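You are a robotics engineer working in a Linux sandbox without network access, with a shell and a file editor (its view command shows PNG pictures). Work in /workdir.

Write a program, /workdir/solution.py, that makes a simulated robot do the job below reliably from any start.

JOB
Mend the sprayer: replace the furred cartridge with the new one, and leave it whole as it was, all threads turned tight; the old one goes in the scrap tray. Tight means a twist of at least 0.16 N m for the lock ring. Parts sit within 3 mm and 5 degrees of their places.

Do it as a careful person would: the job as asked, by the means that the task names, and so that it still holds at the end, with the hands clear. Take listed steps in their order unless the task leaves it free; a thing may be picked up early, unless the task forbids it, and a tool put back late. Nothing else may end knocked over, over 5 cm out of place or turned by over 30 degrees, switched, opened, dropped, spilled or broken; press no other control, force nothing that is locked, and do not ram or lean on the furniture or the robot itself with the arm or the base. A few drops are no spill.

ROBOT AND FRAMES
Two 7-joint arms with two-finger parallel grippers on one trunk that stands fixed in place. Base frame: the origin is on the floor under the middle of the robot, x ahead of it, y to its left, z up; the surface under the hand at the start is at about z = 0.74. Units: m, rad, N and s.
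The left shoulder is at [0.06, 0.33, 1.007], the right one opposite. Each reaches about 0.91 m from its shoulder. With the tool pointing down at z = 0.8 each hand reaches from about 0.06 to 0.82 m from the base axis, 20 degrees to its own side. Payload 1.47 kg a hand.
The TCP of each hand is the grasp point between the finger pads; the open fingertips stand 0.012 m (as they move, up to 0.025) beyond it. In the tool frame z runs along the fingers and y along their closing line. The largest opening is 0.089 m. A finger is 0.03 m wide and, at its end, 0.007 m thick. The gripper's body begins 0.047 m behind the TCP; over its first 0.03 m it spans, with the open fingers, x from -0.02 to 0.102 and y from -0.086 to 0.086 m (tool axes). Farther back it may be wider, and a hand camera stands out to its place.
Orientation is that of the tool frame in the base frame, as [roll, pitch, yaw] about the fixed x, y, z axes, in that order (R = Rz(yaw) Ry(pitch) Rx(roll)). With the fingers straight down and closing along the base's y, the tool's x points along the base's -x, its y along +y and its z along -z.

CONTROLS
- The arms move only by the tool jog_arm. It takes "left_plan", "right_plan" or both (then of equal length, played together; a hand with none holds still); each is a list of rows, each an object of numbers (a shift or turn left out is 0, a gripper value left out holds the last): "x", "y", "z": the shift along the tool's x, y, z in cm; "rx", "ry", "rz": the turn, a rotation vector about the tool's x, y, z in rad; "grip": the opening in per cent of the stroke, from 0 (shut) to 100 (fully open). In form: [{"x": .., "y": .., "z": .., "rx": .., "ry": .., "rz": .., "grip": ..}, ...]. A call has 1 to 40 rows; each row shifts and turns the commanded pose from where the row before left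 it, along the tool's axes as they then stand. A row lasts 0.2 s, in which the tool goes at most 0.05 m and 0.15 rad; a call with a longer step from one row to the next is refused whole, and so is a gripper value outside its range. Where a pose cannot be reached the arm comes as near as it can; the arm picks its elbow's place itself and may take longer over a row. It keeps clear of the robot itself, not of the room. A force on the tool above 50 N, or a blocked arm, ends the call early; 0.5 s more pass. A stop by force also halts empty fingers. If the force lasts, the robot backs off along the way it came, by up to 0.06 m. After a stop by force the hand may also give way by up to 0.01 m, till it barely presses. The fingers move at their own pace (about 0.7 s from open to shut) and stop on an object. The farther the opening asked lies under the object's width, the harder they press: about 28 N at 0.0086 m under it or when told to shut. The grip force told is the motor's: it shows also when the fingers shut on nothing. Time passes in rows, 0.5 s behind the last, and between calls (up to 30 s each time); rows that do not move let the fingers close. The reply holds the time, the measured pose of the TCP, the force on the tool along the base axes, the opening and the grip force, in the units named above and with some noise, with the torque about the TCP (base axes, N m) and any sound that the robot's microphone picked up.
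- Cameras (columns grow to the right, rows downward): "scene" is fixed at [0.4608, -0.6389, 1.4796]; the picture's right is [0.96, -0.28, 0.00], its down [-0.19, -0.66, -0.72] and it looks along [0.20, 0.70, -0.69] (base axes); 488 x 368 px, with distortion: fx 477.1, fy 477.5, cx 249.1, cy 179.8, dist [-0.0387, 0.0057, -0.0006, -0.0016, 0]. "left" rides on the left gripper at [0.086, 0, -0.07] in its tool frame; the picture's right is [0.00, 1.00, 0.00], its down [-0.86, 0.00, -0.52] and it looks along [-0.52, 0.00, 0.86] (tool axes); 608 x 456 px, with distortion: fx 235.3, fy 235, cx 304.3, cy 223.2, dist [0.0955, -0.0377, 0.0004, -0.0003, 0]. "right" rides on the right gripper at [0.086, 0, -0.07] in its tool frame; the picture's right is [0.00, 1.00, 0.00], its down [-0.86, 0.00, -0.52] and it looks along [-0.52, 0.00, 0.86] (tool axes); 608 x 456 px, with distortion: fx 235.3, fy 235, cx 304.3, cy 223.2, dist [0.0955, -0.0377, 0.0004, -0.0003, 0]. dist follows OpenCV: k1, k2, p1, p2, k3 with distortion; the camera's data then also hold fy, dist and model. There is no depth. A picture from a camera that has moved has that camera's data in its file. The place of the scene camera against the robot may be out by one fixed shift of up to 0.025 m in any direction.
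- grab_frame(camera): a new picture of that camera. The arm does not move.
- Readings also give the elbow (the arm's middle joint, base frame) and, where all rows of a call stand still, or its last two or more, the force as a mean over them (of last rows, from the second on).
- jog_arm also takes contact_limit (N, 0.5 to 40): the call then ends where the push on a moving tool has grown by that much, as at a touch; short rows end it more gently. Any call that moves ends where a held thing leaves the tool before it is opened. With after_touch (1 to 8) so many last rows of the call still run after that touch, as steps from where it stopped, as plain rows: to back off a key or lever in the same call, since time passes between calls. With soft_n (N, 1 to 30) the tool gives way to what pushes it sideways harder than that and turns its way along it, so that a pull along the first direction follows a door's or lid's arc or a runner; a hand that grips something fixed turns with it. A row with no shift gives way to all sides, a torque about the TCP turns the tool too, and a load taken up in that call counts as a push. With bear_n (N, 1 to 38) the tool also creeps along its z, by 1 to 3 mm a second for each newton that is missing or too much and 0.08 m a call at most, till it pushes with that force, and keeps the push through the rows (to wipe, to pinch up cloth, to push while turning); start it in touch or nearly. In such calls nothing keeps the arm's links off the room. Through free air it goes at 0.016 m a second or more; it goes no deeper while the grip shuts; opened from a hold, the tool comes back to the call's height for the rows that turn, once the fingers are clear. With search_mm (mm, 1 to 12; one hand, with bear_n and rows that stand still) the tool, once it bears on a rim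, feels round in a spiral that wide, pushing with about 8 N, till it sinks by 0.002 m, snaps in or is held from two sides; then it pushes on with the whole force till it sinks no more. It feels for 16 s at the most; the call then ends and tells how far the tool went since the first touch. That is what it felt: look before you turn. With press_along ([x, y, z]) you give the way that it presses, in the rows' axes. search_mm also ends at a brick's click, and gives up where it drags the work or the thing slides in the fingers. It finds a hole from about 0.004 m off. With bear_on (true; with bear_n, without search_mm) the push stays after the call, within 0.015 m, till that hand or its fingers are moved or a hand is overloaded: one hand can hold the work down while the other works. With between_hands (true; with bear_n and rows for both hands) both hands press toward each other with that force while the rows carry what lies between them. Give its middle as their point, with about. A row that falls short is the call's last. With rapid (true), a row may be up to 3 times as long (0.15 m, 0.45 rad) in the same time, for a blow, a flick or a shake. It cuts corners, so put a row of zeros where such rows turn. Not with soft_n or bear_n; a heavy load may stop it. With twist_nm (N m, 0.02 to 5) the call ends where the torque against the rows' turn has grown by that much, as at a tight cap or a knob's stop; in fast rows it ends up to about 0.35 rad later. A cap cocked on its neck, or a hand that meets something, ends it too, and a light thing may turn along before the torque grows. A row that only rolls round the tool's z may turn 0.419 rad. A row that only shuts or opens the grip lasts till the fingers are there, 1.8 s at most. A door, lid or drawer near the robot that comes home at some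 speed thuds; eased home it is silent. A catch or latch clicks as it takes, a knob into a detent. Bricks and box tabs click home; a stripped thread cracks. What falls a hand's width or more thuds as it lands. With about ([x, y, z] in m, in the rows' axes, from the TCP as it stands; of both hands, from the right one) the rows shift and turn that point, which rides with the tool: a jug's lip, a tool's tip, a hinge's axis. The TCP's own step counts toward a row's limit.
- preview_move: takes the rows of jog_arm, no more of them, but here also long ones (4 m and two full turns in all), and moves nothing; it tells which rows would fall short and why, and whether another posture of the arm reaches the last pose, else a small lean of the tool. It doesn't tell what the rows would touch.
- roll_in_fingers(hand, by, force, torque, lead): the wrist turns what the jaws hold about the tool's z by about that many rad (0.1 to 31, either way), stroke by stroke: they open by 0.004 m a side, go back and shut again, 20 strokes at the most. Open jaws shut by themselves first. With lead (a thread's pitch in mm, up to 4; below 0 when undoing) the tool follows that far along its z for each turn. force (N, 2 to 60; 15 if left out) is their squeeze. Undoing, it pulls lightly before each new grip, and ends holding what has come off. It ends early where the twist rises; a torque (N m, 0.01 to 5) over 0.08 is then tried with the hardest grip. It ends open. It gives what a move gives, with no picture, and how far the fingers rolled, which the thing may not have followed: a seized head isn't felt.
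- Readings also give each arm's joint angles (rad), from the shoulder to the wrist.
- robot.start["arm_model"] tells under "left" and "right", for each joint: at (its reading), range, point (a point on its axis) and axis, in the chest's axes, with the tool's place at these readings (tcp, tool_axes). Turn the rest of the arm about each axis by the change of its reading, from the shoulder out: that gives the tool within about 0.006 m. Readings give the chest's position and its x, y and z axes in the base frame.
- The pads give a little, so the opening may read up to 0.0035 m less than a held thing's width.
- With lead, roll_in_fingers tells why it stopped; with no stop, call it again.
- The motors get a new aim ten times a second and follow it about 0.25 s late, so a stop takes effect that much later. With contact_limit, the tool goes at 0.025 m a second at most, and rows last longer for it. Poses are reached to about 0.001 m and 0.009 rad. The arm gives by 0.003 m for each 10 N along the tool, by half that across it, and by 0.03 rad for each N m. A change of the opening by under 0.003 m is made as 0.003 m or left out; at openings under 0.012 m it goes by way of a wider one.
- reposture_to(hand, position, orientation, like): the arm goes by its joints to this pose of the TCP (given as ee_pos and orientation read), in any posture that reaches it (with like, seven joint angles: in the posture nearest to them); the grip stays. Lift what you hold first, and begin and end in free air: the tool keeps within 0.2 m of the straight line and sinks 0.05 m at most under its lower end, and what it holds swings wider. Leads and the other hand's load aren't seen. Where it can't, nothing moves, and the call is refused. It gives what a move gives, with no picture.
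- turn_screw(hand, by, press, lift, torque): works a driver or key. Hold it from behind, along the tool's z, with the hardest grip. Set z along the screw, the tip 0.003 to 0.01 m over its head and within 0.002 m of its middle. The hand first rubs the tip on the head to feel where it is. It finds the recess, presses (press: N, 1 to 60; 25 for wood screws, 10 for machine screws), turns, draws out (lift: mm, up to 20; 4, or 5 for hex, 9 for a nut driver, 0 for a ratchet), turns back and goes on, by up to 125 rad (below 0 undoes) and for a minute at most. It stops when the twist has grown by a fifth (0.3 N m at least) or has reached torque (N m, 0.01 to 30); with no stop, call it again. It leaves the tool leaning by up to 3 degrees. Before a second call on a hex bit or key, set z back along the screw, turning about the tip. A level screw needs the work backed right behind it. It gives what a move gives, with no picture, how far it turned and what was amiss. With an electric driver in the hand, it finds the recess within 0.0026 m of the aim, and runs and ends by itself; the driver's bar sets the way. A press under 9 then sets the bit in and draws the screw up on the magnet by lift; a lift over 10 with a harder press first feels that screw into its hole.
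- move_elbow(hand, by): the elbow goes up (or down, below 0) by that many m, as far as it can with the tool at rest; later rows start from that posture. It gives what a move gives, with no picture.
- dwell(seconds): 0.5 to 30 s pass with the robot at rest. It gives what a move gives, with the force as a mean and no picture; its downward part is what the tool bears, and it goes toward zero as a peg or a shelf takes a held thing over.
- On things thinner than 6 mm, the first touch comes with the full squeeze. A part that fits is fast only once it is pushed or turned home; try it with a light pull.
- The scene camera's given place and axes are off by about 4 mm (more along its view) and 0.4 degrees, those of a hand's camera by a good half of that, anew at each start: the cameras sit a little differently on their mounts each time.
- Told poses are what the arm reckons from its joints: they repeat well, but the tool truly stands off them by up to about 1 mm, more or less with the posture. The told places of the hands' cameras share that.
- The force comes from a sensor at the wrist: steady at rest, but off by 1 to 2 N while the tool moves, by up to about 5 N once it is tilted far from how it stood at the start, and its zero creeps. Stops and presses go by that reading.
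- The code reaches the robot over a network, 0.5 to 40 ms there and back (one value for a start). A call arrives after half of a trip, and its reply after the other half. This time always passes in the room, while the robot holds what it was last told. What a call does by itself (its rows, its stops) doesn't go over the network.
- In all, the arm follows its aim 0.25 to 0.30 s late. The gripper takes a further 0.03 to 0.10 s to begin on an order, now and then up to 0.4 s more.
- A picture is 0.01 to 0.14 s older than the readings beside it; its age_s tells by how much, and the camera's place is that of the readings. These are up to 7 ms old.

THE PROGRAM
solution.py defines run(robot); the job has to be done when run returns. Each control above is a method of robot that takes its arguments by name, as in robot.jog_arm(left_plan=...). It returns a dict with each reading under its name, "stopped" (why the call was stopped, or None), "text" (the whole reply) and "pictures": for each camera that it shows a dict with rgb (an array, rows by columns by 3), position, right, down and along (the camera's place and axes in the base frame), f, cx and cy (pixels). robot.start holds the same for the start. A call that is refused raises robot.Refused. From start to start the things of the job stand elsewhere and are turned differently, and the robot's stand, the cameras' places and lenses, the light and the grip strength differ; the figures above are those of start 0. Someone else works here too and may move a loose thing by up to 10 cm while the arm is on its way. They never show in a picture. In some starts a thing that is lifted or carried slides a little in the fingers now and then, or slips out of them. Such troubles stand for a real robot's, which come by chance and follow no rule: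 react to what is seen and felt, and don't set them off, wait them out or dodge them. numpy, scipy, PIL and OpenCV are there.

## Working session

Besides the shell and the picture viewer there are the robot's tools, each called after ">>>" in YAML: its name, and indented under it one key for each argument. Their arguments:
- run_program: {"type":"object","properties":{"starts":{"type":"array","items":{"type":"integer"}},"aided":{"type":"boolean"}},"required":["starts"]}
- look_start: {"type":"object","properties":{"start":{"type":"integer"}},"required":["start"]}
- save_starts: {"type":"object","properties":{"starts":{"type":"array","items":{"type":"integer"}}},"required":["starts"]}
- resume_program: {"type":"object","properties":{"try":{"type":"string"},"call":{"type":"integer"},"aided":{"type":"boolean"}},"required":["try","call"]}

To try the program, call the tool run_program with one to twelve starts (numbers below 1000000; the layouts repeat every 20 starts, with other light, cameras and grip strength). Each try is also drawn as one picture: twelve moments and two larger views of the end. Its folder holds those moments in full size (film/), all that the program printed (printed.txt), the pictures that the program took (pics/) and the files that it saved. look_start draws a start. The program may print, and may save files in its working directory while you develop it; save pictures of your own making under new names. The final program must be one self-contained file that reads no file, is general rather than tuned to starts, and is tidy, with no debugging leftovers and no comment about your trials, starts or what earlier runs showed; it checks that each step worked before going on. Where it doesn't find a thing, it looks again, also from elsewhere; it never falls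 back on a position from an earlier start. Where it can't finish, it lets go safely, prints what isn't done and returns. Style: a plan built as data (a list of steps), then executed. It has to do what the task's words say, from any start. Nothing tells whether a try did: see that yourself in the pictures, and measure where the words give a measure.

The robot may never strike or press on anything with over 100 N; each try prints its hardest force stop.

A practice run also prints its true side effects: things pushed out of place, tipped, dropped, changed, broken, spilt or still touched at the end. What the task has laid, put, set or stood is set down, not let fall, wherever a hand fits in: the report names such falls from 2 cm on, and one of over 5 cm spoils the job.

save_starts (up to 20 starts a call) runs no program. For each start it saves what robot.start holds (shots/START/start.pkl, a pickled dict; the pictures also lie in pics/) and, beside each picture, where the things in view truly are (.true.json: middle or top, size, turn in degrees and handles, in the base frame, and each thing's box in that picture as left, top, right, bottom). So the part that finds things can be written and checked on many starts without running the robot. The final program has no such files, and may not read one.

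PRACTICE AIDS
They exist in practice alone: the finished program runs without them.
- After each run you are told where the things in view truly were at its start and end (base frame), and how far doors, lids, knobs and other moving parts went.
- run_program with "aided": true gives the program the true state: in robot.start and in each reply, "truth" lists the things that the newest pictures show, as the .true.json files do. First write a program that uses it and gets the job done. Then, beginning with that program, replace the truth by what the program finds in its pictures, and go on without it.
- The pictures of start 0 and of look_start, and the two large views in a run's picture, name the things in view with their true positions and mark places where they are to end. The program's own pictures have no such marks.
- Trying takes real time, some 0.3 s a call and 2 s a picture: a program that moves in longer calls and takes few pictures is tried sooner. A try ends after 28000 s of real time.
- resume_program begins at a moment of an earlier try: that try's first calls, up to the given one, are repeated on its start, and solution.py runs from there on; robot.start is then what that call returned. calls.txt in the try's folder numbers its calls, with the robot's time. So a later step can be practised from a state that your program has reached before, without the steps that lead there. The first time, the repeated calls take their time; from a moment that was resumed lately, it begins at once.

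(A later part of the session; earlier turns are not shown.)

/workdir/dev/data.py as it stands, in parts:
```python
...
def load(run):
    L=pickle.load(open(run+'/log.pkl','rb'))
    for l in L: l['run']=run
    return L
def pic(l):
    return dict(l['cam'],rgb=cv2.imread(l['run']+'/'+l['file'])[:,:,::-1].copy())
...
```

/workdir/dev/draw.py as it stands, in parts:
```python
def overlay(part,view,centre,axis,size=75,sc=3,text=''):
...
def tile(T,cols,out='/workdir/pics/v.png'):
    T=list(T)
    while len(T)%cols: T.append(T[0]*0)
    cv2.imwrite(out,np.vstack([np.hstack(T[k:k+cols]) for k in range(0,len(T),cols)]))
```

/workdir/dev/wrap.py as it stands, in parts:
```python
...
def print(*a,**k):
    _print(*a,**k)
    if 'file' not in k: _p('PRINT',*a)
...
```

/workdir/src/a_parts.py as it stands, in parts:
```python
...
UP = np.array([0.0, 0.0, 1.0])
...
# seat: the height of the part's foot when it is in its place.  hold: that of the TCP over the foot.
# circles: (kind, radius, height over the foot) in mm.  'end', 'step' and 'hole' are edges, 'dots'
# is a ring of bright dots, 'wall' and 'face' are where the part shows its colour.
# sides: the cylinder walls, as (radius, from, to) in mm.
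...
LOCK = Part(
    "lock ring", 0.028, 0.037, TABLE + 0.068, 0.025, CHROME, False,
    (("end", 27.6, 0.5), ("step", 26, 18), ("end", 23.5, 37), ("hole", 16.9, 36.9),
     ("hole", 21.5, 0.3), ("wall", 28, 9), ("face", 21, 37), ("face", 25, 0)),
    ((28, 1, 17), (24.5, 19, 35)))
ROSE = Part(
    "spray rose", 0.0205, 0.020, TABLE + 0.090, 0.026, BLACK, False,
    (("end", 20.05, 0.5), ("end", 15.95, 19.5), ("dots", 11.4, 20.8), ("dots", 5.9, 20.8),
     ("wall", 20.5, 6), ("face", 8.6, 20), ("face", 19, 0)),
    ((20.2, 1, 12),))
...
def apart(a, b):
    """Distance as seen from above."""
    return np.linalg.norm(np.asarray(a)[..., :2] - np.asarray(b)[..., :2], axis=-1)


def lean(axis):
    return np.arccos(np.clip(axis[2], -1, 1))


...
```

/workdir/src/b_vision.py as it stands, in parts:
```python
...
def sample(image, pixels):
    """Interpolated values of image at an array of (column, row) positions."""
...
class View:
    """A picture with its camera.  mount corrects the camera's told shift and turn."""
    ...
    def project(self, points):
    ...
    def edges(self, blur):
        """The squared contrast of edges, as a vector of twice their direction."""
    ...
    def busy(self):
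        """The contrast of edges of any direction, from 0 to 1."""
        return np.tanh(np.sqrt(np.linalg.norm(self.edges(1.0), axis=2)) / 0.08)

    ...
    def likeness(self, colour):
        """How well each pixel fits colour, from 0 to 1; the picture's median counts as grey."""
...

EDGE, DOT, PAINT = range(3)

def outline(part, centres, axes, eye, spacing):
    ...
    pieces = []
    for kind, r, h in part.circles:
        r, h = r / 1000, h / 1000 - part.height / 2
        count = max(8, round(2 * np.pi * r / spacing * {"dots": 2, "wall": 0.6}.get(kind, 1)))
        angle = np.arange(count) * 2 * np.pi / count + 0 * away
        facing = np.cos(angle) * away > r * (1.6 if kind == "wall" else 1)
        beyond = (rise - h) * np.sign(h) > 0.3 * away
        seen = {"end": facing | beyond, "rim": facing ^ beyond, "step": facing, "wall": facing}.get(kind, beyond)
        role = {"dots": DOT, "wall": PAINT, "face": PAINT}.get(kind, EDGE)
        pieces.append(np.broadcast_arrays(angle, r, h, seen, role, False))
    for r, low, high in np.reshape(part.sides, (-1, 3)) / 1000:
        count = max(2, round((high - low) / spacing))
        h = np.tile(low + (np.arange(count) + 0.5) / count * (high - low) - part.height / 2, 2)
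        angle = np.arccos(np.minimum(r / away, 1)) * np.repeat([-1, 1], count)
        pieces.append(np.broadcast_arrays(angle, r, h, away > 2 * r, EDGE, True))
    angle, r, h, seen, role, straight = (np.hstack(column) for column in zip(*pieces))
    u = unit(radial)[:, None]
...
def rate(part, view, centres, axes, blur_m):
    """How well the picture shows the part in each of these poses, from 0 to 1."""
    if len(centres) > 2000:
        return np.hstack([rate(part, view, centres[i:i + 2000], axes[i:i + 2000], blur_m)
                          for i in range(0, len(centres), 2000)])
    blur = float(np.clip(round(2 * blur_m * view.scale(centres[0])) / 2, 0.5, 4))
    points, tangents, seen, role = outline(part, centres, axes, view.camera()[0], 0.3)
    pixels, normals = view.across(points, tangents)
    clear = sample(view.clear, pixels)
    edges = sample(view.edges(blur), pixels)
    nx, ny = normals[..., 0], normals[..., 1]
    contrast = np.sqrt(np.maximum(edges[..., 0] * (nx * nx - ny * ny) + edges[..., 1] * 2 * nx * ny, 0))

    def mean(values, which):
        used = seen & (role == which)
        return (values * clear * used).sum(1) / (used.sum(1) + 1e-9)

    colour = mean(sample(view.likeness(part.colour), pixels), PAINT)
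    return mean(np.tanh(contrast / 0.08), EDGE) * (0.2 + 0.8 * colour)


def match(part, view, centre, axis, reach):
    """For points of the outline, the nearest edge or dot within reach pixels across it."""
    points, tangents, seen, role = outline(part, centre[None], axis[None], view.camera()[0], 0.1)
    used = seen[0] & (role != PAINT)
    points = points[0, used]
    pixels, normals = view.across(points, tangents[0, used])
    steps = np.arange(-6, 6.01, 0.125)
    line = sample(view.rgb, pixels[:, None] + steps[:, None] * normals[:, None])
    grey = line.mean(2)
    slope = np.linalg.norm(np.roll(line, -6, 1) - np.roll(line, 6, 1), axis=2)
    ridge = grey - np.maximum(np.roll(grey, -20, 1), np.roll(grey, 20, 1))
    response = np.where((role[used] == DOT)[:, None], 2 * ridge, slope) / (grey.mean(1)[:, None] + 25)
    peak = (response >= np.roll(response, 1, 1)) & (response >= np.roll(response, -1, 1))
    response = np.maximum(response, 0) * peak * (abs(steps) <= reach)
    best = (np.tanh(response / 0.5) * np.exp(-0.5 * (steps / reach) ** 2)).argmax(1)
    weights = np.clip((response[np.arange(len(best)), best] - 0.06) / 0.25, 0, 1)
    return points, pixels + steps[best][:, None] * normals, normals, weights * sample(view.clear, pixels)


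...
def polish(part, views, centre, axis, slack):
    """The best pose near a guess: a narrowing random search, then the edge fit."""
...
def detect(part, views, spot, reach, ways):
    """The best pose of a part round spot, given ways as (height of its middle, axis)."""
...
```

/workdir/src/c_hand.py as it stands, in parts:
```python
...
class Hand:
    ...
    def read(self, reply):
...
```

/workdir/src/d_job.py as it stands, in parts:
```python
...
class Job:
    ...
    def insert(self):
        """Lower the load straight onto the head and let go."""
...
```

```bash
cd /workdir; cut -c1-230 runs/016_start0/dev.txt | head -130
```

```text
   0.0 == survey call 0 cpu 1
  32.8 == calibrate call 19 cpu 9
  89.8 == take off the rubber bumper call 50 cpu 17
  96.3 inspect 21 l rubber bumper [0.6182 0.0304] [0.6205 0.0304 0.8404] lean 1 score 0.82 err [0.5 0.4 0.4] tilt 0
  96.3 pick l [0.6205 0.0304 0.8524] tilt 0.00 roll 0.00
 102.7 feel 6 short -0.6 False
 104.7 load 22 [-0.4 -0.2 12.3] [ 0.    0.01 -1.  ] w 0.0588 score 0.85 err [0.2 0.2 0.3] tilt 0
 106.7 #62 l [0.6206, 0.0308, 0.8656] F [-0.2, -0.6, -0.7] w 0.0588 ['heard: pop']
 106.7 feel 35 short -1.0 False
 106.7 set_down [0.6255 0.1809 0.74  ] tilt 0.00
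 114.5 feel 4 short 7.7 True
 119.7 inspect 24 l rubber bumper [0.6255 0.1809] [0.6263 0.1817 0.7554] lean 0 score 0.92 err [ 1.3  0.7 -0.6] tilt 0
 119.7 == unscrew the lock ring call 71 cpu 22
 126.3 inspect 26 l lock ring [0.6182 0.0304] [0.6211 0.0306 0.8298] lean 1 score 0.65 err [1.1 0.6 2.8] tilt 0
 149.0 stroke (-5.4, np.float64(0.0032871243038097298)) (np.float64(4.9719999999999995), False)
 157.0 inspect 28 l lock ring [0.6211 0.0306] [0.6205 0.0307 0.8299] lean 0 score 0.66 err [0.5 0.7 0.9] tilt 0
 175.8 stroke (-5.4, np.float64(0.003420255149378826)) (np.float64(4.98), False)
 183.7 inspect 30 l lock ring [0.6205 0.0307] [0.6204 0.0305 0.8305] lean 0 score 0.64 err [0.4 0.5 0.5] tilt 0
 183.7 == take off the lock ring call 100 cpu 28
 186.9 inspect 32 l lock ring [0.6204 0.0305] [0.6204 0.0307 0.8305] lean 0 score 0.63 err [0.4 0.7 0.5] tilt 0
 186.9 pick l [0.6204 0.0307 0.837 ] tilt 0.00 roll 0.00
 195.0 feel 6 short -1.0 False
 199.0 load 33 [-0.5 -0.2  7. ] [ 0.    0.01 -1.  ] w 0.0558 score 0.62 err [-0.2  0.6  0.8] tilt 0
 200.9 feel 10 short -14.0 True
 221.3 stroke (-5.4, 0.005) (np.float64(4.977), False)
 229.3 inspect 35 l lock ring [0.6204 0.0307] [0.6207 0.031  0.8318] lean 0 score 0.57 err [ 0.7  0.  -0.2] tilt 0
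 229.3 pick l [0.6207 0.031  0.8383] tilt 0.00 roll 0.00
 239.4 feel 6 short -1.3 False
 243.6 load 36 [-1.   0.   6.8] [-0.    0.01 -1.  ] w 0.0547 score 0.60 err [-0.3 -0.2  0.1] tilt 0
 245.7 feel 10 short -0.1 False
 245.7 set_down [ 0.5005 -0.0391  0.74  ] tilt 0.00
 254.8 feel 4 short 4.5 True
 260.1 inspect 38 l lock ring [ 0.5005 -0.0391] [ 0.5016 -0.0386  0.7594] lean 6 score 0.64 err [0.6 1.4 1.4] tilt 0
 260.1 == take off the spray rose call 149 cpu 38
 267.2 inspect 40 l spray rose [0.6182 0.0304] [0.6202 0.0319 0.8397] lean 0 score 0.65 err [ 0.2 -0.1 -0.3] tilt 0
 267.2 pick l [0.6202 0.0319 0.8557] tilt 0.00 roll 0.00
 273.4 feel 6 short -0.8 False
 275.9 load 41 [-0.4 -0.4 15.6] [-0.  0. -1.] w 0.0408 score 0.66 err [ 0.3 -0.1 -0.1] tilt 0
 277.9 feel 10 short 0.2 False
 277.9 set_down [0.4405 0.0309 0.74  ] tilt 0.00
 286.4 feel 4 short 3.6 True
 292.5 inspect 43 l spray rose [0.4405 0.0309] [0.4437 0.0294 0.748 ] lean 164 score 0.79 err [ 3.7 -0.6 -2. ] tilt 0
 292.5 == take off the swirl ring call 171 cpu 43
 298.9 inspect 45 l swirl ring [0.6182 0.0304] [0.6205 0.032  0.8282] lean 0 score 0.78 err [ 0.5  1.  -0.8] tilt 0
 298.9 pick l [0.6205 0.032  0.8447] tilt 0.00 roll 0.00
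 306.9 feel 6 short -0.1 False
 308.6 load 46 [-0.2 -0.3 16.5] [-0.  0. -1.] w 0.034 score 0.70 err [ 0.1  0.9 -0.7] tilt 0
 310.6 feel 10 short -0.7 False
 310.6 set_down [ 0.4905 -0.1291  0.74  ] tilt 0.00
 319.5 feel 4 short 3.8 True
 325.7 inspect 48 l swirl ring [ 0.4905 -0.1291] [ 0.4922 -0.1288  0.7503] lean 0 score 0.84 err [1.2 1.2 0.3] tilt 0
 325.7 == scrap the furred cartridge call 195 cpu 48
 340.6 inspect 52 r furred cartridge [0.6182 0.0304] [0.62   0.0302 0.8214] lean 1 score 0.65 err [-0.   0.2  3.4] tilt 0
 340.6 pick r [0.62   0.0302 0.8484] tilt 0.00 roll 0.00
 346.4 feel 6 short -0.4 False
 348.3 load 53 [ 0.3 -0.  26.8] [-0.   -0.01 -1.  ] w 0.0177 score 0.34 err [-0.2  0.2  3.4] tilt 0
 350.3 feel 10 short -0.3 False
 350.3 set_down [ 0.6402 -0.2096  0.74  ] tilt 0.00
 358.7 feel 4 short 11.6 True
 367.5 inspect 57 r furred cartridge [ 0.6402 -0.2096] [ 0.6394 -0.209   0.764 ] lean 0 score 0.61 err [-0.6  0.   0. ] tilt 0
 367.5 == fit the new cartridge call 226 cpu 54
 376.0 inspect 59 r new cartridge [0.525 0.165] [0.517  0.1637 0.7599] lean 0 score 0.83 err [-1.  -1.3 -4.1] tilt 0
 376.0 pick l [0.517  0.1637 0.7869] tilt 0.00 roll 0.00
 390.0 inspect 61 l new cartridge [0.517  0.1637] [0.5198 0.1657 0.7633] lean 3 score 0.81 err [ 1.8  0.7 -0.7] tilt 0
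 401.0 feel 6 short -0.5 False
 402.9 load 62 [-0.6 -0.7 26.4] [-0.01  0.05 -1.  ] w 0.0177 score 0.65 err [ 0.2  0.5 -0.4] tilt 0
 407.7 load 63 [-0.6 -0.9 26.3] [-0.01  0.04 -1.  ] w 0.0177 score 0.67 err [ 0.5  0.7 -0.1] tilt 1
 412.2 feel 10 short 2.7 False
 418.5 inspect 65 l new cartridge [0.6207 0.0295] [0.6208 0.0306 0.816 ] lean 1 score 0.64 err [ 0.8  0.6 -2. ] tilt 0
 418.5 == fit the swirl ring call 255 cpu 65
 422.2 inspect 67 l swirl ring [ 0.4922 -0.1288] [ 0.492  -0.1291  0.75  ] lean 0 score 0.87 err [1.  0.9 0. ] tilt 0
 422.2 pick l [ 0.492  -0.1291  0.7665] tilt 0.00 roll 0.00
 432.0 feel 6 short -0.4 False
 434.4 load 68 [-1.1 -0.4 16. ] [ 0.  0. -1.] w 0.034 score 0.71 err [ 0.1  0.9 -0.6] tilt 0
 439.6 load 69 [-1.  -0.5 16.3] [ 0.    0.01 -1.  ] w 0.034 score 0.70 err [-0.5  0.7 -0.2] tilt 1
 443.3 feel 10 short 2.6 False
 449.2 inspect 71 l swirl ring [0.6212 0.0299] [0.6213 0.0314 0.8278] lean 0 score 0.80 err [ 0.3  0.4 -1.2] tilt 0
 449.2 == fit the spray rose call 278 cpu 70
 453.2 inspect 73 l spray rose [0.4437 0.0294] [0.444  0.0293 0.7477] lean 165 score 0.79 err [ 4.  -0.7 -2.3] tilt 0
 453.2 pick l [0.4446 0.0244 0.7665] tilt -0.26 roll -0.79
 464.6 feel 6 short -0.6 False
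 467.1 load 74 [ 0.6 -0.  20. ] [ 0.38 -0.22  0.9 ] w 0.0401 score 0.26 err [ 0.3 -2.  -2.4] tilt 0
 467.1 set_down [ 0.4205 -0.0591  0.74  ] tilt 1.05
 476.0 feel 4 short 4.9 True
 484.0 inspect 76 l spray rose [ 0.4205 -0.0591] [ 0.3913 -0.0262  0.7637] lean 88 score 0.56 err [ 8.3 -6.2 13.7] tilt 180
 484.0 pick l [ 0.3939 -0.0289  0.7779] tilt -0.26 roll 0.02
 494.9 feel 6 short 0.0 False
 497.3 load 77 [ 0.5  0.  15.2] [ 0.96 -0.   -0.28] w 0.0394 score 0.35 err [ 7.4 -7.5 13.6] tilt 180
 497.3 set_down [ 0.4205 -0.0591  0.74  ] tilt 1.05
 504.2 feel 4 short 19.9 True
 504.2 load 78 [ 1.9 -0.3 14.3] [ 0.96 -0.01 -0.28] w 0.0394 score 0.47 err [-6.6  7.7 15.3] tilt 105
 504.2 PRINT   the spray rose came down on something; trying again
 504.2 set_down [ 0.4255 -0.1241  0.74  ] tilt 1.05
 510.0 feel 4 short 20.0 True
 510.0 load 79 [ 1.8  0.  14. ] [ 0.96 -0.   -0.27] w 0.0394 score 0.47 err [-6.4  9.3 15.5] tilt 105
 510.0 PRINT   the spray rose came down on something
 510.0 set_down [ 0.4505 -0.1841  0.74  ] tilt 1.05
 515.7 feel 4 short 20.0 True
 515.7 load 80 [ 2.2 -0.2 13.7] [ 0.97 -0.01 -0.26] w 0.0394 score 0.48 err [-6.7  9.  16. ] tilt 105
 515.7 PRINT   the spray rose came down on something
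 515.7 set_down [ 0.3655 -0.0841  0.74  ] tilt 1.05
 522.5 feel 4 short 20.0 True
 522.5 load 81 [ 2.3 -0.2 13.5] [ 0.97 -0.01 -0.26] w 0.0394 score 0.48 err [-5.8  8.9 16.1] tilt 105
 522.5 PRINT   the spray rose came down on something
 525.6 #325 l [0.3576, -0.074, 0.8902] F [1.1, 0.4, 2.2] w 0.0884 ['heard: thud']
 529.4 inspect 83 l spray rose [ 0.3655 -0.0841] NONE (array([ 0.412, -0.119,  0.75 ]), 180)
 536.7 PRINT   the spray rose slipped out of the fingers; trying again
 553.8 inspect 87 r spray rose [ 0.505 -0.04 ] [ 0.5004 -0.0406  0.7549] lean 0 score 0.59 err [88.4 78.4  4.9] tilt 180
 553.8 pick l [ 0.5004 -0.0406  0.7709] tilt 0.00 roll 0.00
 565.8 inspect 89 l spray rose [ 0.5004 -0.0406] [ 0.5035 -0.0396  0.7498] lean 0 score 0.63 err [91.5 79.4 -0.2] tilt 180
 576.0 feel 6 short 0.1 False
 580.7 PRINT   the fingers missed the spray rose; trying again
 585.7 inspect 91 l spray rose [ 0.5035 -0.0396] [ 0.5019 -0.0359  0.7574] lean 0 score 0.67 err [89.9 83.1  7.4] tilt 180
 585.7 pick l [ 0.5019 -0.0359  0.7734] tilt 0.00 roll 0.00
 596.4 feel 6 short 0.1 False
 599.7 PRINT   the fingers missed the spray rose; trying again
 604.6 inspect 93 l spray rose [ 0.5019 -0.0359] [ 0.5052 -0.0368  0.7505] lean 0 score 0.65 err [93.2 82.2  0.5] tilt 180
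 604.6 pick l [ 0.5052 -0.0368  0.7685] tilt 0.20 roll 1.20
 617.0 feel 6 short -0.4 False
 621.2 PRINT   the fingers missed the spray rose; trying again
 627.7 inspect 95 l spray rose [ 0.5052 -0.0368] [ 0.5053 -0.0378  0.7511] lean 0 score 0.60 err [93.3 81.2  1.1] tilt 180
 627.7 pick l [ 0.5053 -0.0378  0.7671] tilt 0.00 roll 0.00
 640.1 feel 6 short -0.3 False
 644.2 PRINT   the fingers missed the spray rose; trying again
 649.1 inspect 97 l spray rose [ 0.5053 -0.0378] [ 0.5041 -0.0345  0.7542] lean 0 score 0.62 err [92.1 84.5  4.2] tilt 180
 649.1 pick l [ 0.5041 -0.0345  0.7702] tilt 0.00 roll 0.00
 659.4 feel 6 short -1.0 False
 664.1 PRINT   the fingers missed the spray rose; trying again
 666.7 PRINT Stopped: too many tries.  Not done: fit the spray rose; fit the lock ring; tighten the lock ring; fit the rubber bumper; press the rubber bumper; clear hands.
 667.6 head [0.6205 0.0309 0.84  ] axes [array([0.62  , 0.0305, 0.84  ]), array([0.6205, 0.0309, 0.84  ])] mounts [array([ 0.0016,  0.0025,  0.0009, -0.0027, -0.0145,  0.0023]), array([ 0.0005, -0.0001, -0.0033,  0.0009,  0.0022, 
```

View /workdir/runs/016_start0/film.png

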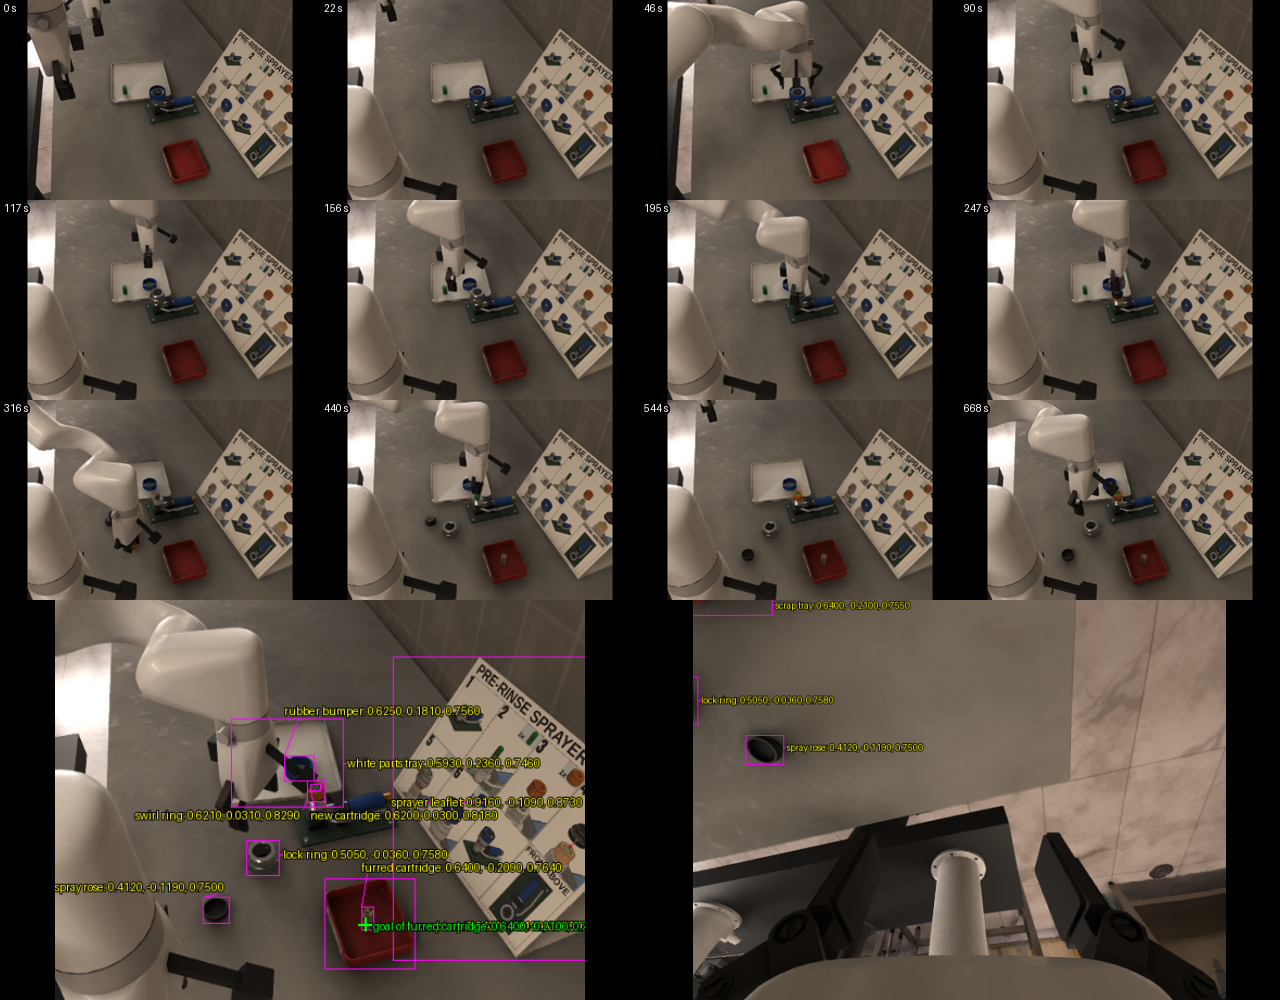

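```bash
cd /workdir; cat dev/sheet.py dev/data.py dev/draw.py; cut -c1-210 runs/016_start1/dev.txt | grep -v -E "feel|set_down|pick" | head -100
```

```text
import sys,pickle,cv2,numpy as np
# sheet.py run idx... 
def sheet(run,idx,out='/workdir/pics/v.png',cols=6,crop=(174,50,434,400),sc=1.2):
    L=pickle.load(open(run+'/log.pkl','rb')); T=[]
    for i in idx:
        im=cv2.imread(run+'/'+L[i]['file'])
        if crop and im.shape[1]==608: im=im[crop[1]:crop[3],crop[0]:crop[2]]
        elif crop: im=cv2.resize(im,(crop[2]-crop[0],crop[3]-crop[1]))
        im=cv2.resize(im,None,fx=sc,fy=sc,interpolation=cv2.INTER_CUBIC)
        cv2.putText(im,'%d %s %s'%(i,L[i]['tag'],L[i]['name']),(3,14),0,0.5,(0,255,255),1); T.append(im)
    while len(T)%cols: T.append(T[0]*0)
    cv2.imwrite(out,np.vstack([np.hstack(T[k:k+cols]) for k in range(0,len(T),cols)]))
if __name__=='__main__': sheet(sys.argv[1],[int(a) for a in sys.argv[2:]])
import pickle,cv2,numpy as np,glob
np.set_printoptions(precision=2, suppress=True, linewidth=200)
def load(run):
    L=pickle.load(open(run+'/log.pkl','rb'))
    for l in L: l['run']=run
    return L
def pic(l):
    return dict(l['cam'],rgb=cv2.imread(l['run']+'/'+l['file'])[:,:,::-1].copy())
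RUNS=sorted(glob.glob('/workdir/runs/015_start*'))+['/workdir/runs/013_start17']
def overlay(part,view,centre,axis,size=75,sc=3,text=''):
    pts,t,seen,role=outline(part,centre[None],axis[None],view.camera()[0],0.2)
    px=view.project(pts[0]); c=view.project(centre); o=np.round(c-size).astype(int)
    im=np.pad(view.picture['rgb'][:,:,::-1],((300,300),(300,300),(0,0)))[o[1]+300:o[1]+300+2*size,o[0]+300:o[0]+300+2*size]
    im=cv2.resize(np.clip((im/255.)**0.75*280,0,255).astype('uint8'),None,fx=sc,fy=sc,interpolation=cv2.INTER_CUBIC)
    for p,s,r in zip(px,seen[0],role):
        if s and r!=PAINT: cv2.circle(im,tuple(np.round((p-o+0.5)*sc-0.5).astype(int).tolist()),1,(0,0,255),-1)
    cv2.putText(im,text,(3,14),0,0.5,(0,255,255),1)
    return im
def tile(T,cols,out='/workdir/pics/v.png'):
    T=list(T)
    while len(T)%cols: T.append(T[0]*0)
    cv2.imwrite(out,np.vstack([np.hstack(T[k:k+cols]) for k in range(0,len(T),cols)]))
   0.0 == survey call 0 cpu 1
  33.2 == calibrate call 19 cpu 8
  92.1 == take off the rubber bumper call 50 cpu 17
  98.6 inspect 21 l rubber bumper [0.6185 0.0323] [0.6212 0.029  0.8413] lean 0 score 0.81 err [ 1.2 -1.   1.3] tilt 0
 107.1 load 22 [-0.2 -0.1 12.7] [ 0.   -0.01 -1.  ] w 0.0588 score 0.90 err [ 1.4 -0.6  1.4] tilt 0
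 109.2 #62 l [0.6212, 0.0287, 0.8688] F [-0.3, 0.1, -0.5] w 0.0588 ['heard: pop']
 123.4 inspect 24 l rubber bumper [ 0.4956 -0.0353] [ 0.4951 -0.0345  0.7527] lean 0 score 0.89 err [ 1.1 -0.5  0.7] tilt 0
 123.4 == unscrew the lock ring call 71 cpu 22
 130.0 inspect 26 l lock ring [0.6185 0.0323] [0.6211 0.0296 0.8289] lean 0 score 0.70 err [ 1.1 -0.4  1.9] tilt 0
 150.2 stroke (-5.4, 0.0) (np.float64(4.961), False)
 172.4 stroke (-5.4, np.float64(0.0015791353453577857)) (np.float64(4.967), False)
 194.3 stroke (-5.4, np.float64(0.003160180550032674)) (np.float64(4.965999999999999), False)
 202.3 inspect 28 l lock ring [0.6211 0.0296] [0.621  0.0295 0.8314] lean 0 score 0.67 err [ 1.  -0.5 -0.6] tilt 0
 202.3 == take off the lock ring call 103 cpu 24
 205.5 inspect 30 l lock ring [0.621  0.0295] [0.6214 0.0295 0.8326] lean 0 score 0.66 err [ 1.4 -0.5  0.6] tilt 0
 216.1 load 31 [-0.8  0.   6.2] [-0.   -0.01 -1.  ] w 0.0552 score 0.73 err [ 0.7 -1.1  1. ] tilt 0
 232.1 inspect 33 l lock ring [ 0.4956 -0.1203] [ 0.4957 -0.1209  0.7596] lean 0 score 0.83 err [ 0.7 -0.9  1.6] tilt 0
 232.1 == take off the spray rose call 125 cpu 30
 239.7 inspect 35 l spray rose [0.6185 0.0323] [0.6207 0.0297 0.8397] lean 0 score 0.68 err [ 0.7 -0.3 -0.3] tilt 0
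 250.0 load 36 [-0.9  0.2 15.6] [ 0.01 -0.01 -1.  ] w 0.0409 score 0.75 err [ 1.  -0.2  0.3] tilt 0
 267.3 inspect 38 l spray rose [0.4356 0.0347] [0.4366 0.0348 0.7504] lean 0 score 0.79 err [ 0.6 -0.2  0.4] tilt 0
 267.3 == take off the swirl ring call 149 cpu 35
 273.8 inspect 40 l swirl ring [0.6185 0.0323] [0.6206 0.0294 0.8279] lean 0 score 0.81 err [ 0.6 -0.6 -1.1] tilt 0
 282.2 load 41 [-1.   0.4 15.7] [ 0. -0. -1.] w 0.0339 score 0.75 err [-0.4 -0.1 -0.6] tilt 0
 299.1 inspect 43 l swirl ring [0.6006 0.2447] [0.6015 0.244  0.7513] lean 0 score 0.85 err [ 0.5 -1.  -2.7] tilt 0
 299.1 == scrap the furred cartridge call 171 cpu 40
 313.8 inspect 47 r furred cartridge [0.6185 0.0323] [0.6197 0.0308 0.819 ] lean 1 score 0.55 err [-0.3  0.8  1. ] tilt 0
 327.0 load 48 [ 0.3  0.2 27. ] [-0.   -0.01 -1.  ] w 0.0176 score 0.36 err [0.4 1.  0.6] tilt 0
 347.2 inspect 52 r furred cartridge [ 0.6405 -0.2097] [ 0.6392 -0.2092  0.7654] lean 0 score 0.67 err [0.2 0.8 1.4] tilt 0
 347.2 == fit the new cartridge call 204 cpu 50
 357.6 inspect 54 r new cartridge [0.505 0.2  ] [0.4988 0.1942 0.7605] lean 0 score 0.75 err [-1.2 -1.8 -3.5] tilt 0
 370.3 inspect 56 l new cartridge [0.4988 0.1942] [0.5014 0.1945 0.7626] lean 0 score 0.84 err [ 1.4 -1.5 -1.4] tilt 0
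 383.3 load 57 [-1.6 -0.1 26.6] [-0.  0. -1.] w 0.0179 score 0.62 err [ 0.  -0.8 -1.1] tilt 0
 388.7 load 58 [-1.6 -0.1 25.3] [-0.01  0.   -1.  ] w 0.0179 score 0.76 err [-0.1  0.4  0.1] tilt 0
 399.6 inspect 60 l new cartridge [0.6212 0.0286] [0.6215 0.0291 0.8165] lean 1 score 0.64 err [ 0.5 -0.9 -1.5] tilt 0
 399.6 == fit the swirl ring call 234 cpu 61
 403.9 inspect 62 l swirl ring [0.6015 0.244 ] [0.6017 0.2436 0.7533] lean 0 score 0.83 err [ 0.7 -1.4 -0.7] tilt 0
 415.5 load 63 [-0.8  0.  16.2] [-0. -0. -1.] w 0.0339 score 0.69 err [-0.4 -0.4 -1.4] tilt 0
 420.9 load 64 [-0.6  0.  14.9] [-0.  0. -1.] w 0.0339 score 0.78 err [-0.4 -0.2  0. ] tilt 0
 433.6 inspect 66 l swirl ring [0.6212 0.0286] [0.6213 0.0294 0.8286] lean 0 score 0.82 err [ 0.3 -0.6 -0.4] tilt 0
 433.6 == fit the spray rose call 260 cpu 66
 437.9 inspect 68 l spray rose [0.4366 0.0348] [0.4372 0.0345 0.7497] lean 0 score 0.80 err [ 1.2 -0.5 -0.3] tilt 0
 451.3 load 69 [-1.1  0.  15. ] [ 0.01 -0.   -1.  ] w 0.0403 score 0.62 err [ 0.7 -0.9  0.4] tilt 0
 456.4 load 70 [-0.9  0.  14.5] [ 0.02 -0.   -1.  ] w 0.0403 score 0.66 err [ 1.1 -0.6  0.7] tilt 0
 468.7 inspect 72 l spray rose [0.6219 0.029 ] [0.6215 0.0285 0.8411] lean 1 score 0.74 err [ 1.5 -1.5  1.1] tilt 0
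 468.7 == fit the lock ring call 286 cpu 72
 473.4 inspect 74 l lock ring [ 0.4957 -0.1209] [ 0.4957 -0.1204  0.7599] lean 0 score 0.82 err [ 0.7 -0.4  1.9] tilt 0
 490.1 load 75 [-0.1 -0.2  6.3] [ 0.01 -0.   -1.  ] w 0.0552 score 0.78 err [ 0.5 -0.8  1.1] tilt 0
 495.4 load 76 [ 0.  -0.1  6.6] [ 0.01 -0.01 -1.  ] w 0.0552 score 0.65 err [ 1.3 -1.   1.5] tilt 0
 506.6 inspect 78 l lock ring [0.6203 0.03  ] [0.6208 0.0296 0.8327] lean 0 score 0.65 err [ 0.8 -0.4  0.7] tilt 0
 506.6 == tighten the lock ring call 311 cpu 78
 526.6 stroke (5.4, 0.005) (np.float64(4.98), False)
 550.5 stroke (5.4, np.float64(0.0034148167668047224)) (np.float64(4.961), False)
 571.1 #328 l [0.6205, 0.0307, 0.8335] F [-1.2, 0.7, 0.3] w 0.056 ['stopped in row 35 (left hand): the torque grew by the amount asked; the commanded pose is now the measured one']
 572.1 stroke (5.4, np.float64(0.0018356814214469366)) (np.float64(4.21), True)
 584.9 snug True 0.356
 589.5 inspect 80 l lock ring [0.6208 0.0296] [0.6211 0.0293 0.8284] lean 1 score 0.65 err [ 1.1 -0.7  1.4] tilt 0
 589.5 == fit the rubber bumper call 345 cpu 78
 593.3 inspect 82 l rubber bumper [ 0.4951 -0.0345] [ 0.495  -0.0345  0.7523] lean 0 score 0.89 err [ 1.  -0.5  0.3] tilt 0
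 606.8 load 83 [  0.4 -25.6  27.3] [ 0.  0. -1.] w 0.0092 score 0.65 err [ 0.9  0.  -0.8] tilt 1
 611.3 load 84 [  0.7 -25.4  26.5] [ 0.02  0.01 -1.  ] w 0.0092 score 0.63 err [ 0.9 -0.2 -0.1] tilt 1
 620.5 inspect 86 l rubber bumper [0.6082 0.0077] [0.6212 0.0296 0.8418] lean 0 score 0.88 err [ 1.2 -1.4 -0.2] tilt 0
 620.5 == press the rubber bumper call 370 cpu 84
 629.0 #376 l [0.6205, 0.029, 0.8746] F [-0.5, 0.4, 23.6] w 0.0496 ['heard: snap']
 630.9 #378 l [0.6161, 0.0319, 0.8793] F [-0.5, 0.5, 0.0] w 0.0473 ['stopped in row 1 (left hand): the held thing left the tool; the commanded pose is now the measured one']
 630.9 PRINT   the left hand didn't get there: stopped in row 1 (left hand): the held thing left the tool; the commanded pose is now the measured one; trying again
 640.4 #386 l [0.6163, 0.032, 0.8796] F [-0.5, 0.3, 0.0] w 0.0473 ['stopped in row 1 (left hand): the held thing left the tool; the commanded pose is now the measured one']
 640.4 PRINT   the left hand didn't get there: stopped in row 1 (left hand): the held thing left the tool; the commanded pose is now the measured one; trying again
 651.5 #396 l [0.6157, 0.0331, 0.8788] F [-0.6, 0.2, -0.3] w 0.0473 ['stopped in row 1 (left hand): the held thing left the tool; the commanded pose is now the measured one']
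 651.5 PRINT   the left hand didn't get there: stopped in row 1 (left hand): the held thing left the tool; the commanded pose is now the measured one; trying again
 661.2 #404 l [0.6161, 0.0322, 0.8788] F [-0.4, 0.1, -0.3] w 0.0468 ['stopped in row 1 (left hand): the held thing left the tool; the commanded pose is now the measured one']
 661.2 PRINT   the left hand didn't get there: stopped in row 1 (left hand): the held thing left the tool; the commanded pose is now the measured one; trying again
 670.9 #412 l [0.621, 0.0297, 0.8754] F [-0.2, 0.2, 0.8] w 0.0468 ['stopped in row 2 (left hand): the held thing left the tool; the commanded pose is now the measured one']
 675.6 inspect 88 l rubber bumper [0.6212 0.0296] [0.6212 0.0288 0.8403] lean 0 score 0.88 err [ 1.2 -1.2  0.3] tilt 0
 675.6 == clear hands call 418 cpu 85
 679.9 PRINT The sprayer is mended.
 679.9 head [0.6206 0.0297 0.84  ] axes [array([0.6193, 0.0314, 0.84  ]), array([0.6206, 0.0297, 0.84  ])] mounts [array([ 0.001 ,  0.003 ,  0.0005, -0.001 ,  0.0069, -0.0005]), array([ 0.0003, -0.001 , -0.0013
 [ 0.7705 -0.0157]
 [ 0.7705  0.0803]
 [ 0.5785  0.0803]] tray [[ 0.5845 -0.2737]
 [ 0.6925 -0.2737]
 [ 0.6925 -0.1457]
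 [ 0.5845 -0.1457]]
```

```bash
cd /workdir; cat > dev/zoom.py <<'E'
import sys; sys.path.insert(0,'/workdir/dev')
from data import *
exec(open('/workdir/src/a_parts.py').read()+open('/workdir/src/b_vision.py').read())
# zoom.py run name idx...
run,name=sys.argv[1:3]; L=load(run); T=[]
for i in map(int,sys.argv[3:]):
    l=L[i]; v=View(pic(l),l['mount']); t=l['truth'].get(name)
    if t is None: print(i,'unseen'); continue
    c=v.project(np.array(t['centre'])); size=60; o=np.round(c-size).astype(int)
    im=np.pad(v.picture['rgb'][:,:,::-1],((300,300),(300,300),(0,0)))[o[1]+300:o[1]+300+2*size,o[0]+300:o[0]+300+2*size]
    im=cv2.resize(np.clip((im/255.)**0.75*280,0,255).astype('uint8'),None,fx=2.6,fy=2.6,interpolation=cv2.INTER_CUBIC)
    cv2.putText(im,'%d tilt %s'%(i,t.get('tilt')),(3,14),0,0.5,(0,255,255),1); T.append(im)
cols=5
while len(T)%cols: T.append(T[0]*0)
cv2.imwrite('/workdir/pics/v.png',np.vstack([np.hstack(T[k:k+cols]) for k in range(0,len(T),cols)]))
E
python3 dev/zoom.py runs/016_start0 "spray rose" 42 43 72 73 74 75 76 77 78 79 82 83 84 85 88; python3 -c "
import pickle
L=pickle.load(open('runs/016_start0/log.pkl','rb')); print(L[76]['truth']['spray rose'])"
```

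```text
{'name': 'spray rose', 'centre': [0.383, -0.02, 0.75], 'size': [0.041, 0.041, 0.02], 'yaw': 153.0, 'tilt': 180, 'foot_top_z': [0.74, 0.76]}
```

View /workdir/pics/v.png

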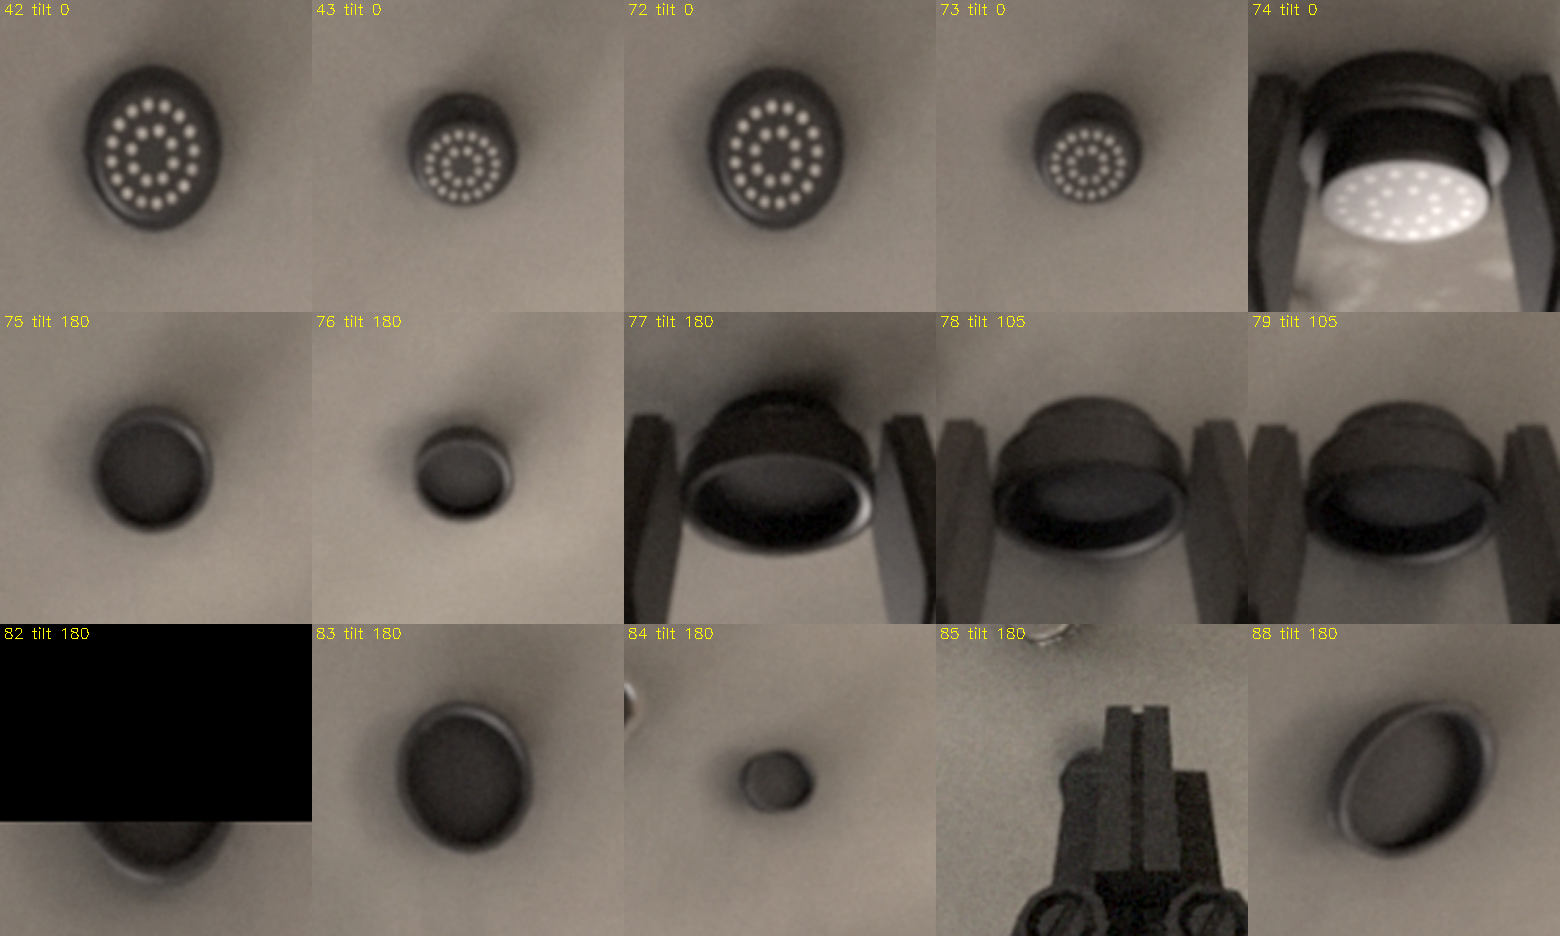

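```bash
cd /workdir; python3 - <<'E'
import re
a=open('src/a_parts.py').read()
a=a.replace('''# circles: (kind, radius, height over the foot) in mm.  'end', 'step' and 'hole' are edges, 'dots'
# is a ring of bright dots, 'wall' and 'face' are where the part shows its colour.''','''# circles: (kind, radius, height over the foot) in mm.  'end', 'rim', 'step' and 'hole' are edges,
# 'dots' is a ring of bright dots, 'plain' has none, 'wall' and 'face' show the part's colour.''')
a=a.replace('''    (("end", 20.05, 0.5), ("end", 15.95, 19.5), ("dots", 11.4, 20.8), ("dots", 5.9, 20.8),
     ("wall", 20.5, 6), ("face", 8.6, 20), ("face", 19, 0)),''','''    (("end", 20.05, 0.5), ("end", 15.95, 19.5), ("dots", 11.4, 20.8), ("dots", 5.9, 20.8),
     ("hole", 17.4, 0.3), ("plain", 6, 2), ("wall", 20.5, 6), ("face", 8.6, 20), ("face", 14, 2)),''')
open('src/a_parts.py','w').write(a)
b=open('src/b_vision.py').read()
b=b.replace("EDGE, DOT, PAINT = range(3)","EDGE, DOT, PLAIN, PAINT = range(4)")
b=b.replace('''{"dots": DOT, "wall": PAINT, "face": PAINT}''','''{"dots": DOT, "plain": PLAIN, "wall": PAINT, "face": PAINT}''')
b=b.replace('''    colour = mean(sample(view.likeness(part.colour), pixels), PAINT)
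    return mean(np.tanh(contrast / 0.08), EDGE) * (0.2 + 0.8 * colour)''','''    colour = mean(sample(view.likeness(part.colour), pixels), PAINT)
    busy = sample(view.busy(), pixels)
    pattern = 1 - 0.6 * (mean(1 - busy, DOT) + mean(busy, PLAIN))
    return mean(np.tanh(contrast / 0.08), EDGE) * (0.2 + 0.8 * colour) * pattern''')
b=b.replace('''        return np.tanh(np.sqrt(np.linalg.norm(self.edges(1.0), axis=2)) / 0.08)''','''        if "busy" not in self.maps:
            self.maps["busy"] = np.tanh(np.sqrt(np.linalg.norm(self.edges(1.0), axis=2)) / 0.08)
        return self.maps["busy"]''')
b=b.replace("used = seen[0] & (role != PAINT)","used = seen[0] & (role <= DOT)")
open('src/b_vision.py','w').write(b)
E
cat > dev/t7.py <<'E'
import sys; sys.path.insert(0,'/workdir/dev')
from data import *
exec(open('/workdir/src/a_parts.py').read()+open('/workdir/src/b_vision.py').read())
for run,pairs in (('runs/016_start0',[(42,43),(72,73),(75,76),(82,83),(37,38),(88,89)]),('runs/016_start1',[(37,38),(67,68),(32,33)])):
    L=load(run)
    for i,j in pairs:
        V=[View(pic(L[k]),L[k]['mount']) for k in (i,j)]
        for name in ('spray rose','lock ring'):
            t=L[j]['truth'].get(name)
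            if t is None or apart(np.array(t['centre']),L[j]['p'])>0.07: continue
            out=[]
            for part in (ROSE,LOCK):
                for ax in (UP,-UP):
                    p=detect(part,V,np.array(t['centre']),0.009,[(0.742+part.height/2,ax)]); out.append('%s%s %.2f(%3.0f)'%(part.name[:5],'+' if ax[2]>0 else '-',p.score,np.degrees(lean(p.axis))))
            print(run[-6:],j,name,t['tilt'],out)
E
python3 dev/t7.py
```

```text
start0 43 spray rose 0 ['spray+ 0.68(  3)', 'spray- 0.32(180)', 'lock + 0.36(  0)', 'lock - 0.31(167)']
start0 73 spray rose 0 ['spray+ 0.64(  0)', 'spray- 0.32(180)', 'lock + 0.36(  0)', 'lock - 0.32(167)']
start0 76 spray rose 180 ['spray+ 0.54(  7)', 'spray- 0.68(180)', 'lock + 0.32(  0)', 'lock - 0.39(158)']
start0 83 spray rose 180 ['spray+ 0.28(  0)', 'spray- 0.48(180)', 'lock + 0.28(  2)', 'lock - 0.18(180)']
start0 38 lock ring 0 ['spray+ 0.42(  0)', 'spray- 0.45(170)', 'lock + 0.64(  7)', 'lock - 0.37(180)']
start0 89 lock ring 0 ['spray+ 0.41(  0)', 'spray- 0.40(180)', 'lock + 0.61(  0)', 'lock - 0.38(180)']
start1 38 spray rose 0 ['spray+ 0.72(  0)', 'spray- 0.32(180)', 'lock + 0.40(  0)', 'lock - 0.32(167)']
start1 68 spray rose 0 ['spray+ 0.73(  0)', 'spray- 0.31(180)', 'lock + 0.41(  8)', 'lock - 0.32(172)']
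start1 33 lock ring 0 ['spray+ 0.39(  0)', 'spray- 0.46(173)', 'lock + 0.83(  0)', 'lock - 0.57(171)']
```

```bash
cd /workdir; python3 - <<'E'
import pickle
s=pickle.load(open('shots/0/start.pkl','rb'))
m=s['arm_model']['left']; print(m['range']); print(m['point']); print(m['tcp'])
E
grep -rh -i "preview" runs/*/calls.txt runs/*/printed.txt dev/e*.py 2>/dev/null | head -5; grep -rh -i "out of reach" runs/*/*.txt | cut -c1-400 | head -5
```

```text
[[-3.05433, 3.05433], [-2.02458, 2.05949], [-3.05433, 3.05433], [-0.05236, 3.15905], [-3.05433, 3.05433], [-1.65806, 3.10669], [-3.05433, 3.05433]]
[[0.06, 0.33, 0.0], [0.06, 0.33, 0.0], [0.0308, 0.4369, 0.2712], [0.0785, 0.4186, 0.2836], [0.3929, 0.2634, 0.2657], [0.3929, 0.2634, 0.2657], [0.4587, 0.2252, 0.1687]]
[0.4587, 0.2251, 0.0189]
    TEXT ['right hand out of reach, approached as far as the arm can: row 7 (row 7: the arm is stretched; short by 0.033 m and 0.0 rad)', "right joints allow a turn about the tool's z of: [5.934, -0.349]"]
    TEXT ['right hand out of reach, approached as far as the arm can: row 3 (row 3: the arm is stretched; short by 0.023 m and 0.087 rad)', "right joints allow a turn about the tool's z of: [5.76, -0.524]"]
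    TEXT ['left hand out of reach, approached as far as the arm can: row 1 (row 1: joint 7 at its end (1 is at the shoulder); short by 0.019 m and 0.0 rad)']
    TEXT ['left hand out of reach, approached as far as the arm can: row 1 (row 1: joint 7 at its end (1 is at the shoulder); short by 0.016 m and 0.0 rad)']
    TEXT ['left hand out of reach, approached as far as the arm can: row 5 (row 5: joint 7 at its end (1 is at the shoulder); short by 0.004 m and 0.0 rad)']
```

```bash
cd /workdir; cat > dev/t8.py <<'E'
import sys; sys.path.insert(0,'/workdir/dev')
from data import *
exec(open('/workdir/src/a_parts.py').read()+open('/workdir/src/b_vision.py').read()+open('/workdir/dev/draw.py').read())
T=[]
for run,pairs in (('runs/016_start0',[(37,38),(88,89)]),('runs/016_start1',[(32,33),(73,74)])):
    L=load(run)
    for i,j in pairs:
        V=[View(pic(L[k]),L[k]['mount']) for k in (i,j)]
        t=L[j]['truth'].get('lock ring'); c=np.array(t['centre'])
        p=polish(LOCK,V,c,UP,(0.002,0.002,0.003,0.005)); print((p.centre-c)*1000,p.score)
        for v in V: T.append(overlay(LOCK,v,p.centre,p.axis,60,3,'%.2f'%p.score))
tile(T,4)
E
python3 dev/t8.py
```

```text
[ 1.2  -0.24  1.21] 0.6029524016955208
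[ 1.55 -0.17  0.34] 0.6098472260157741
[ 0.65 -0.82  1.24] 0.8277604686129487
[ 0.45 -0.16  0.94] 0.7854814579802699
```

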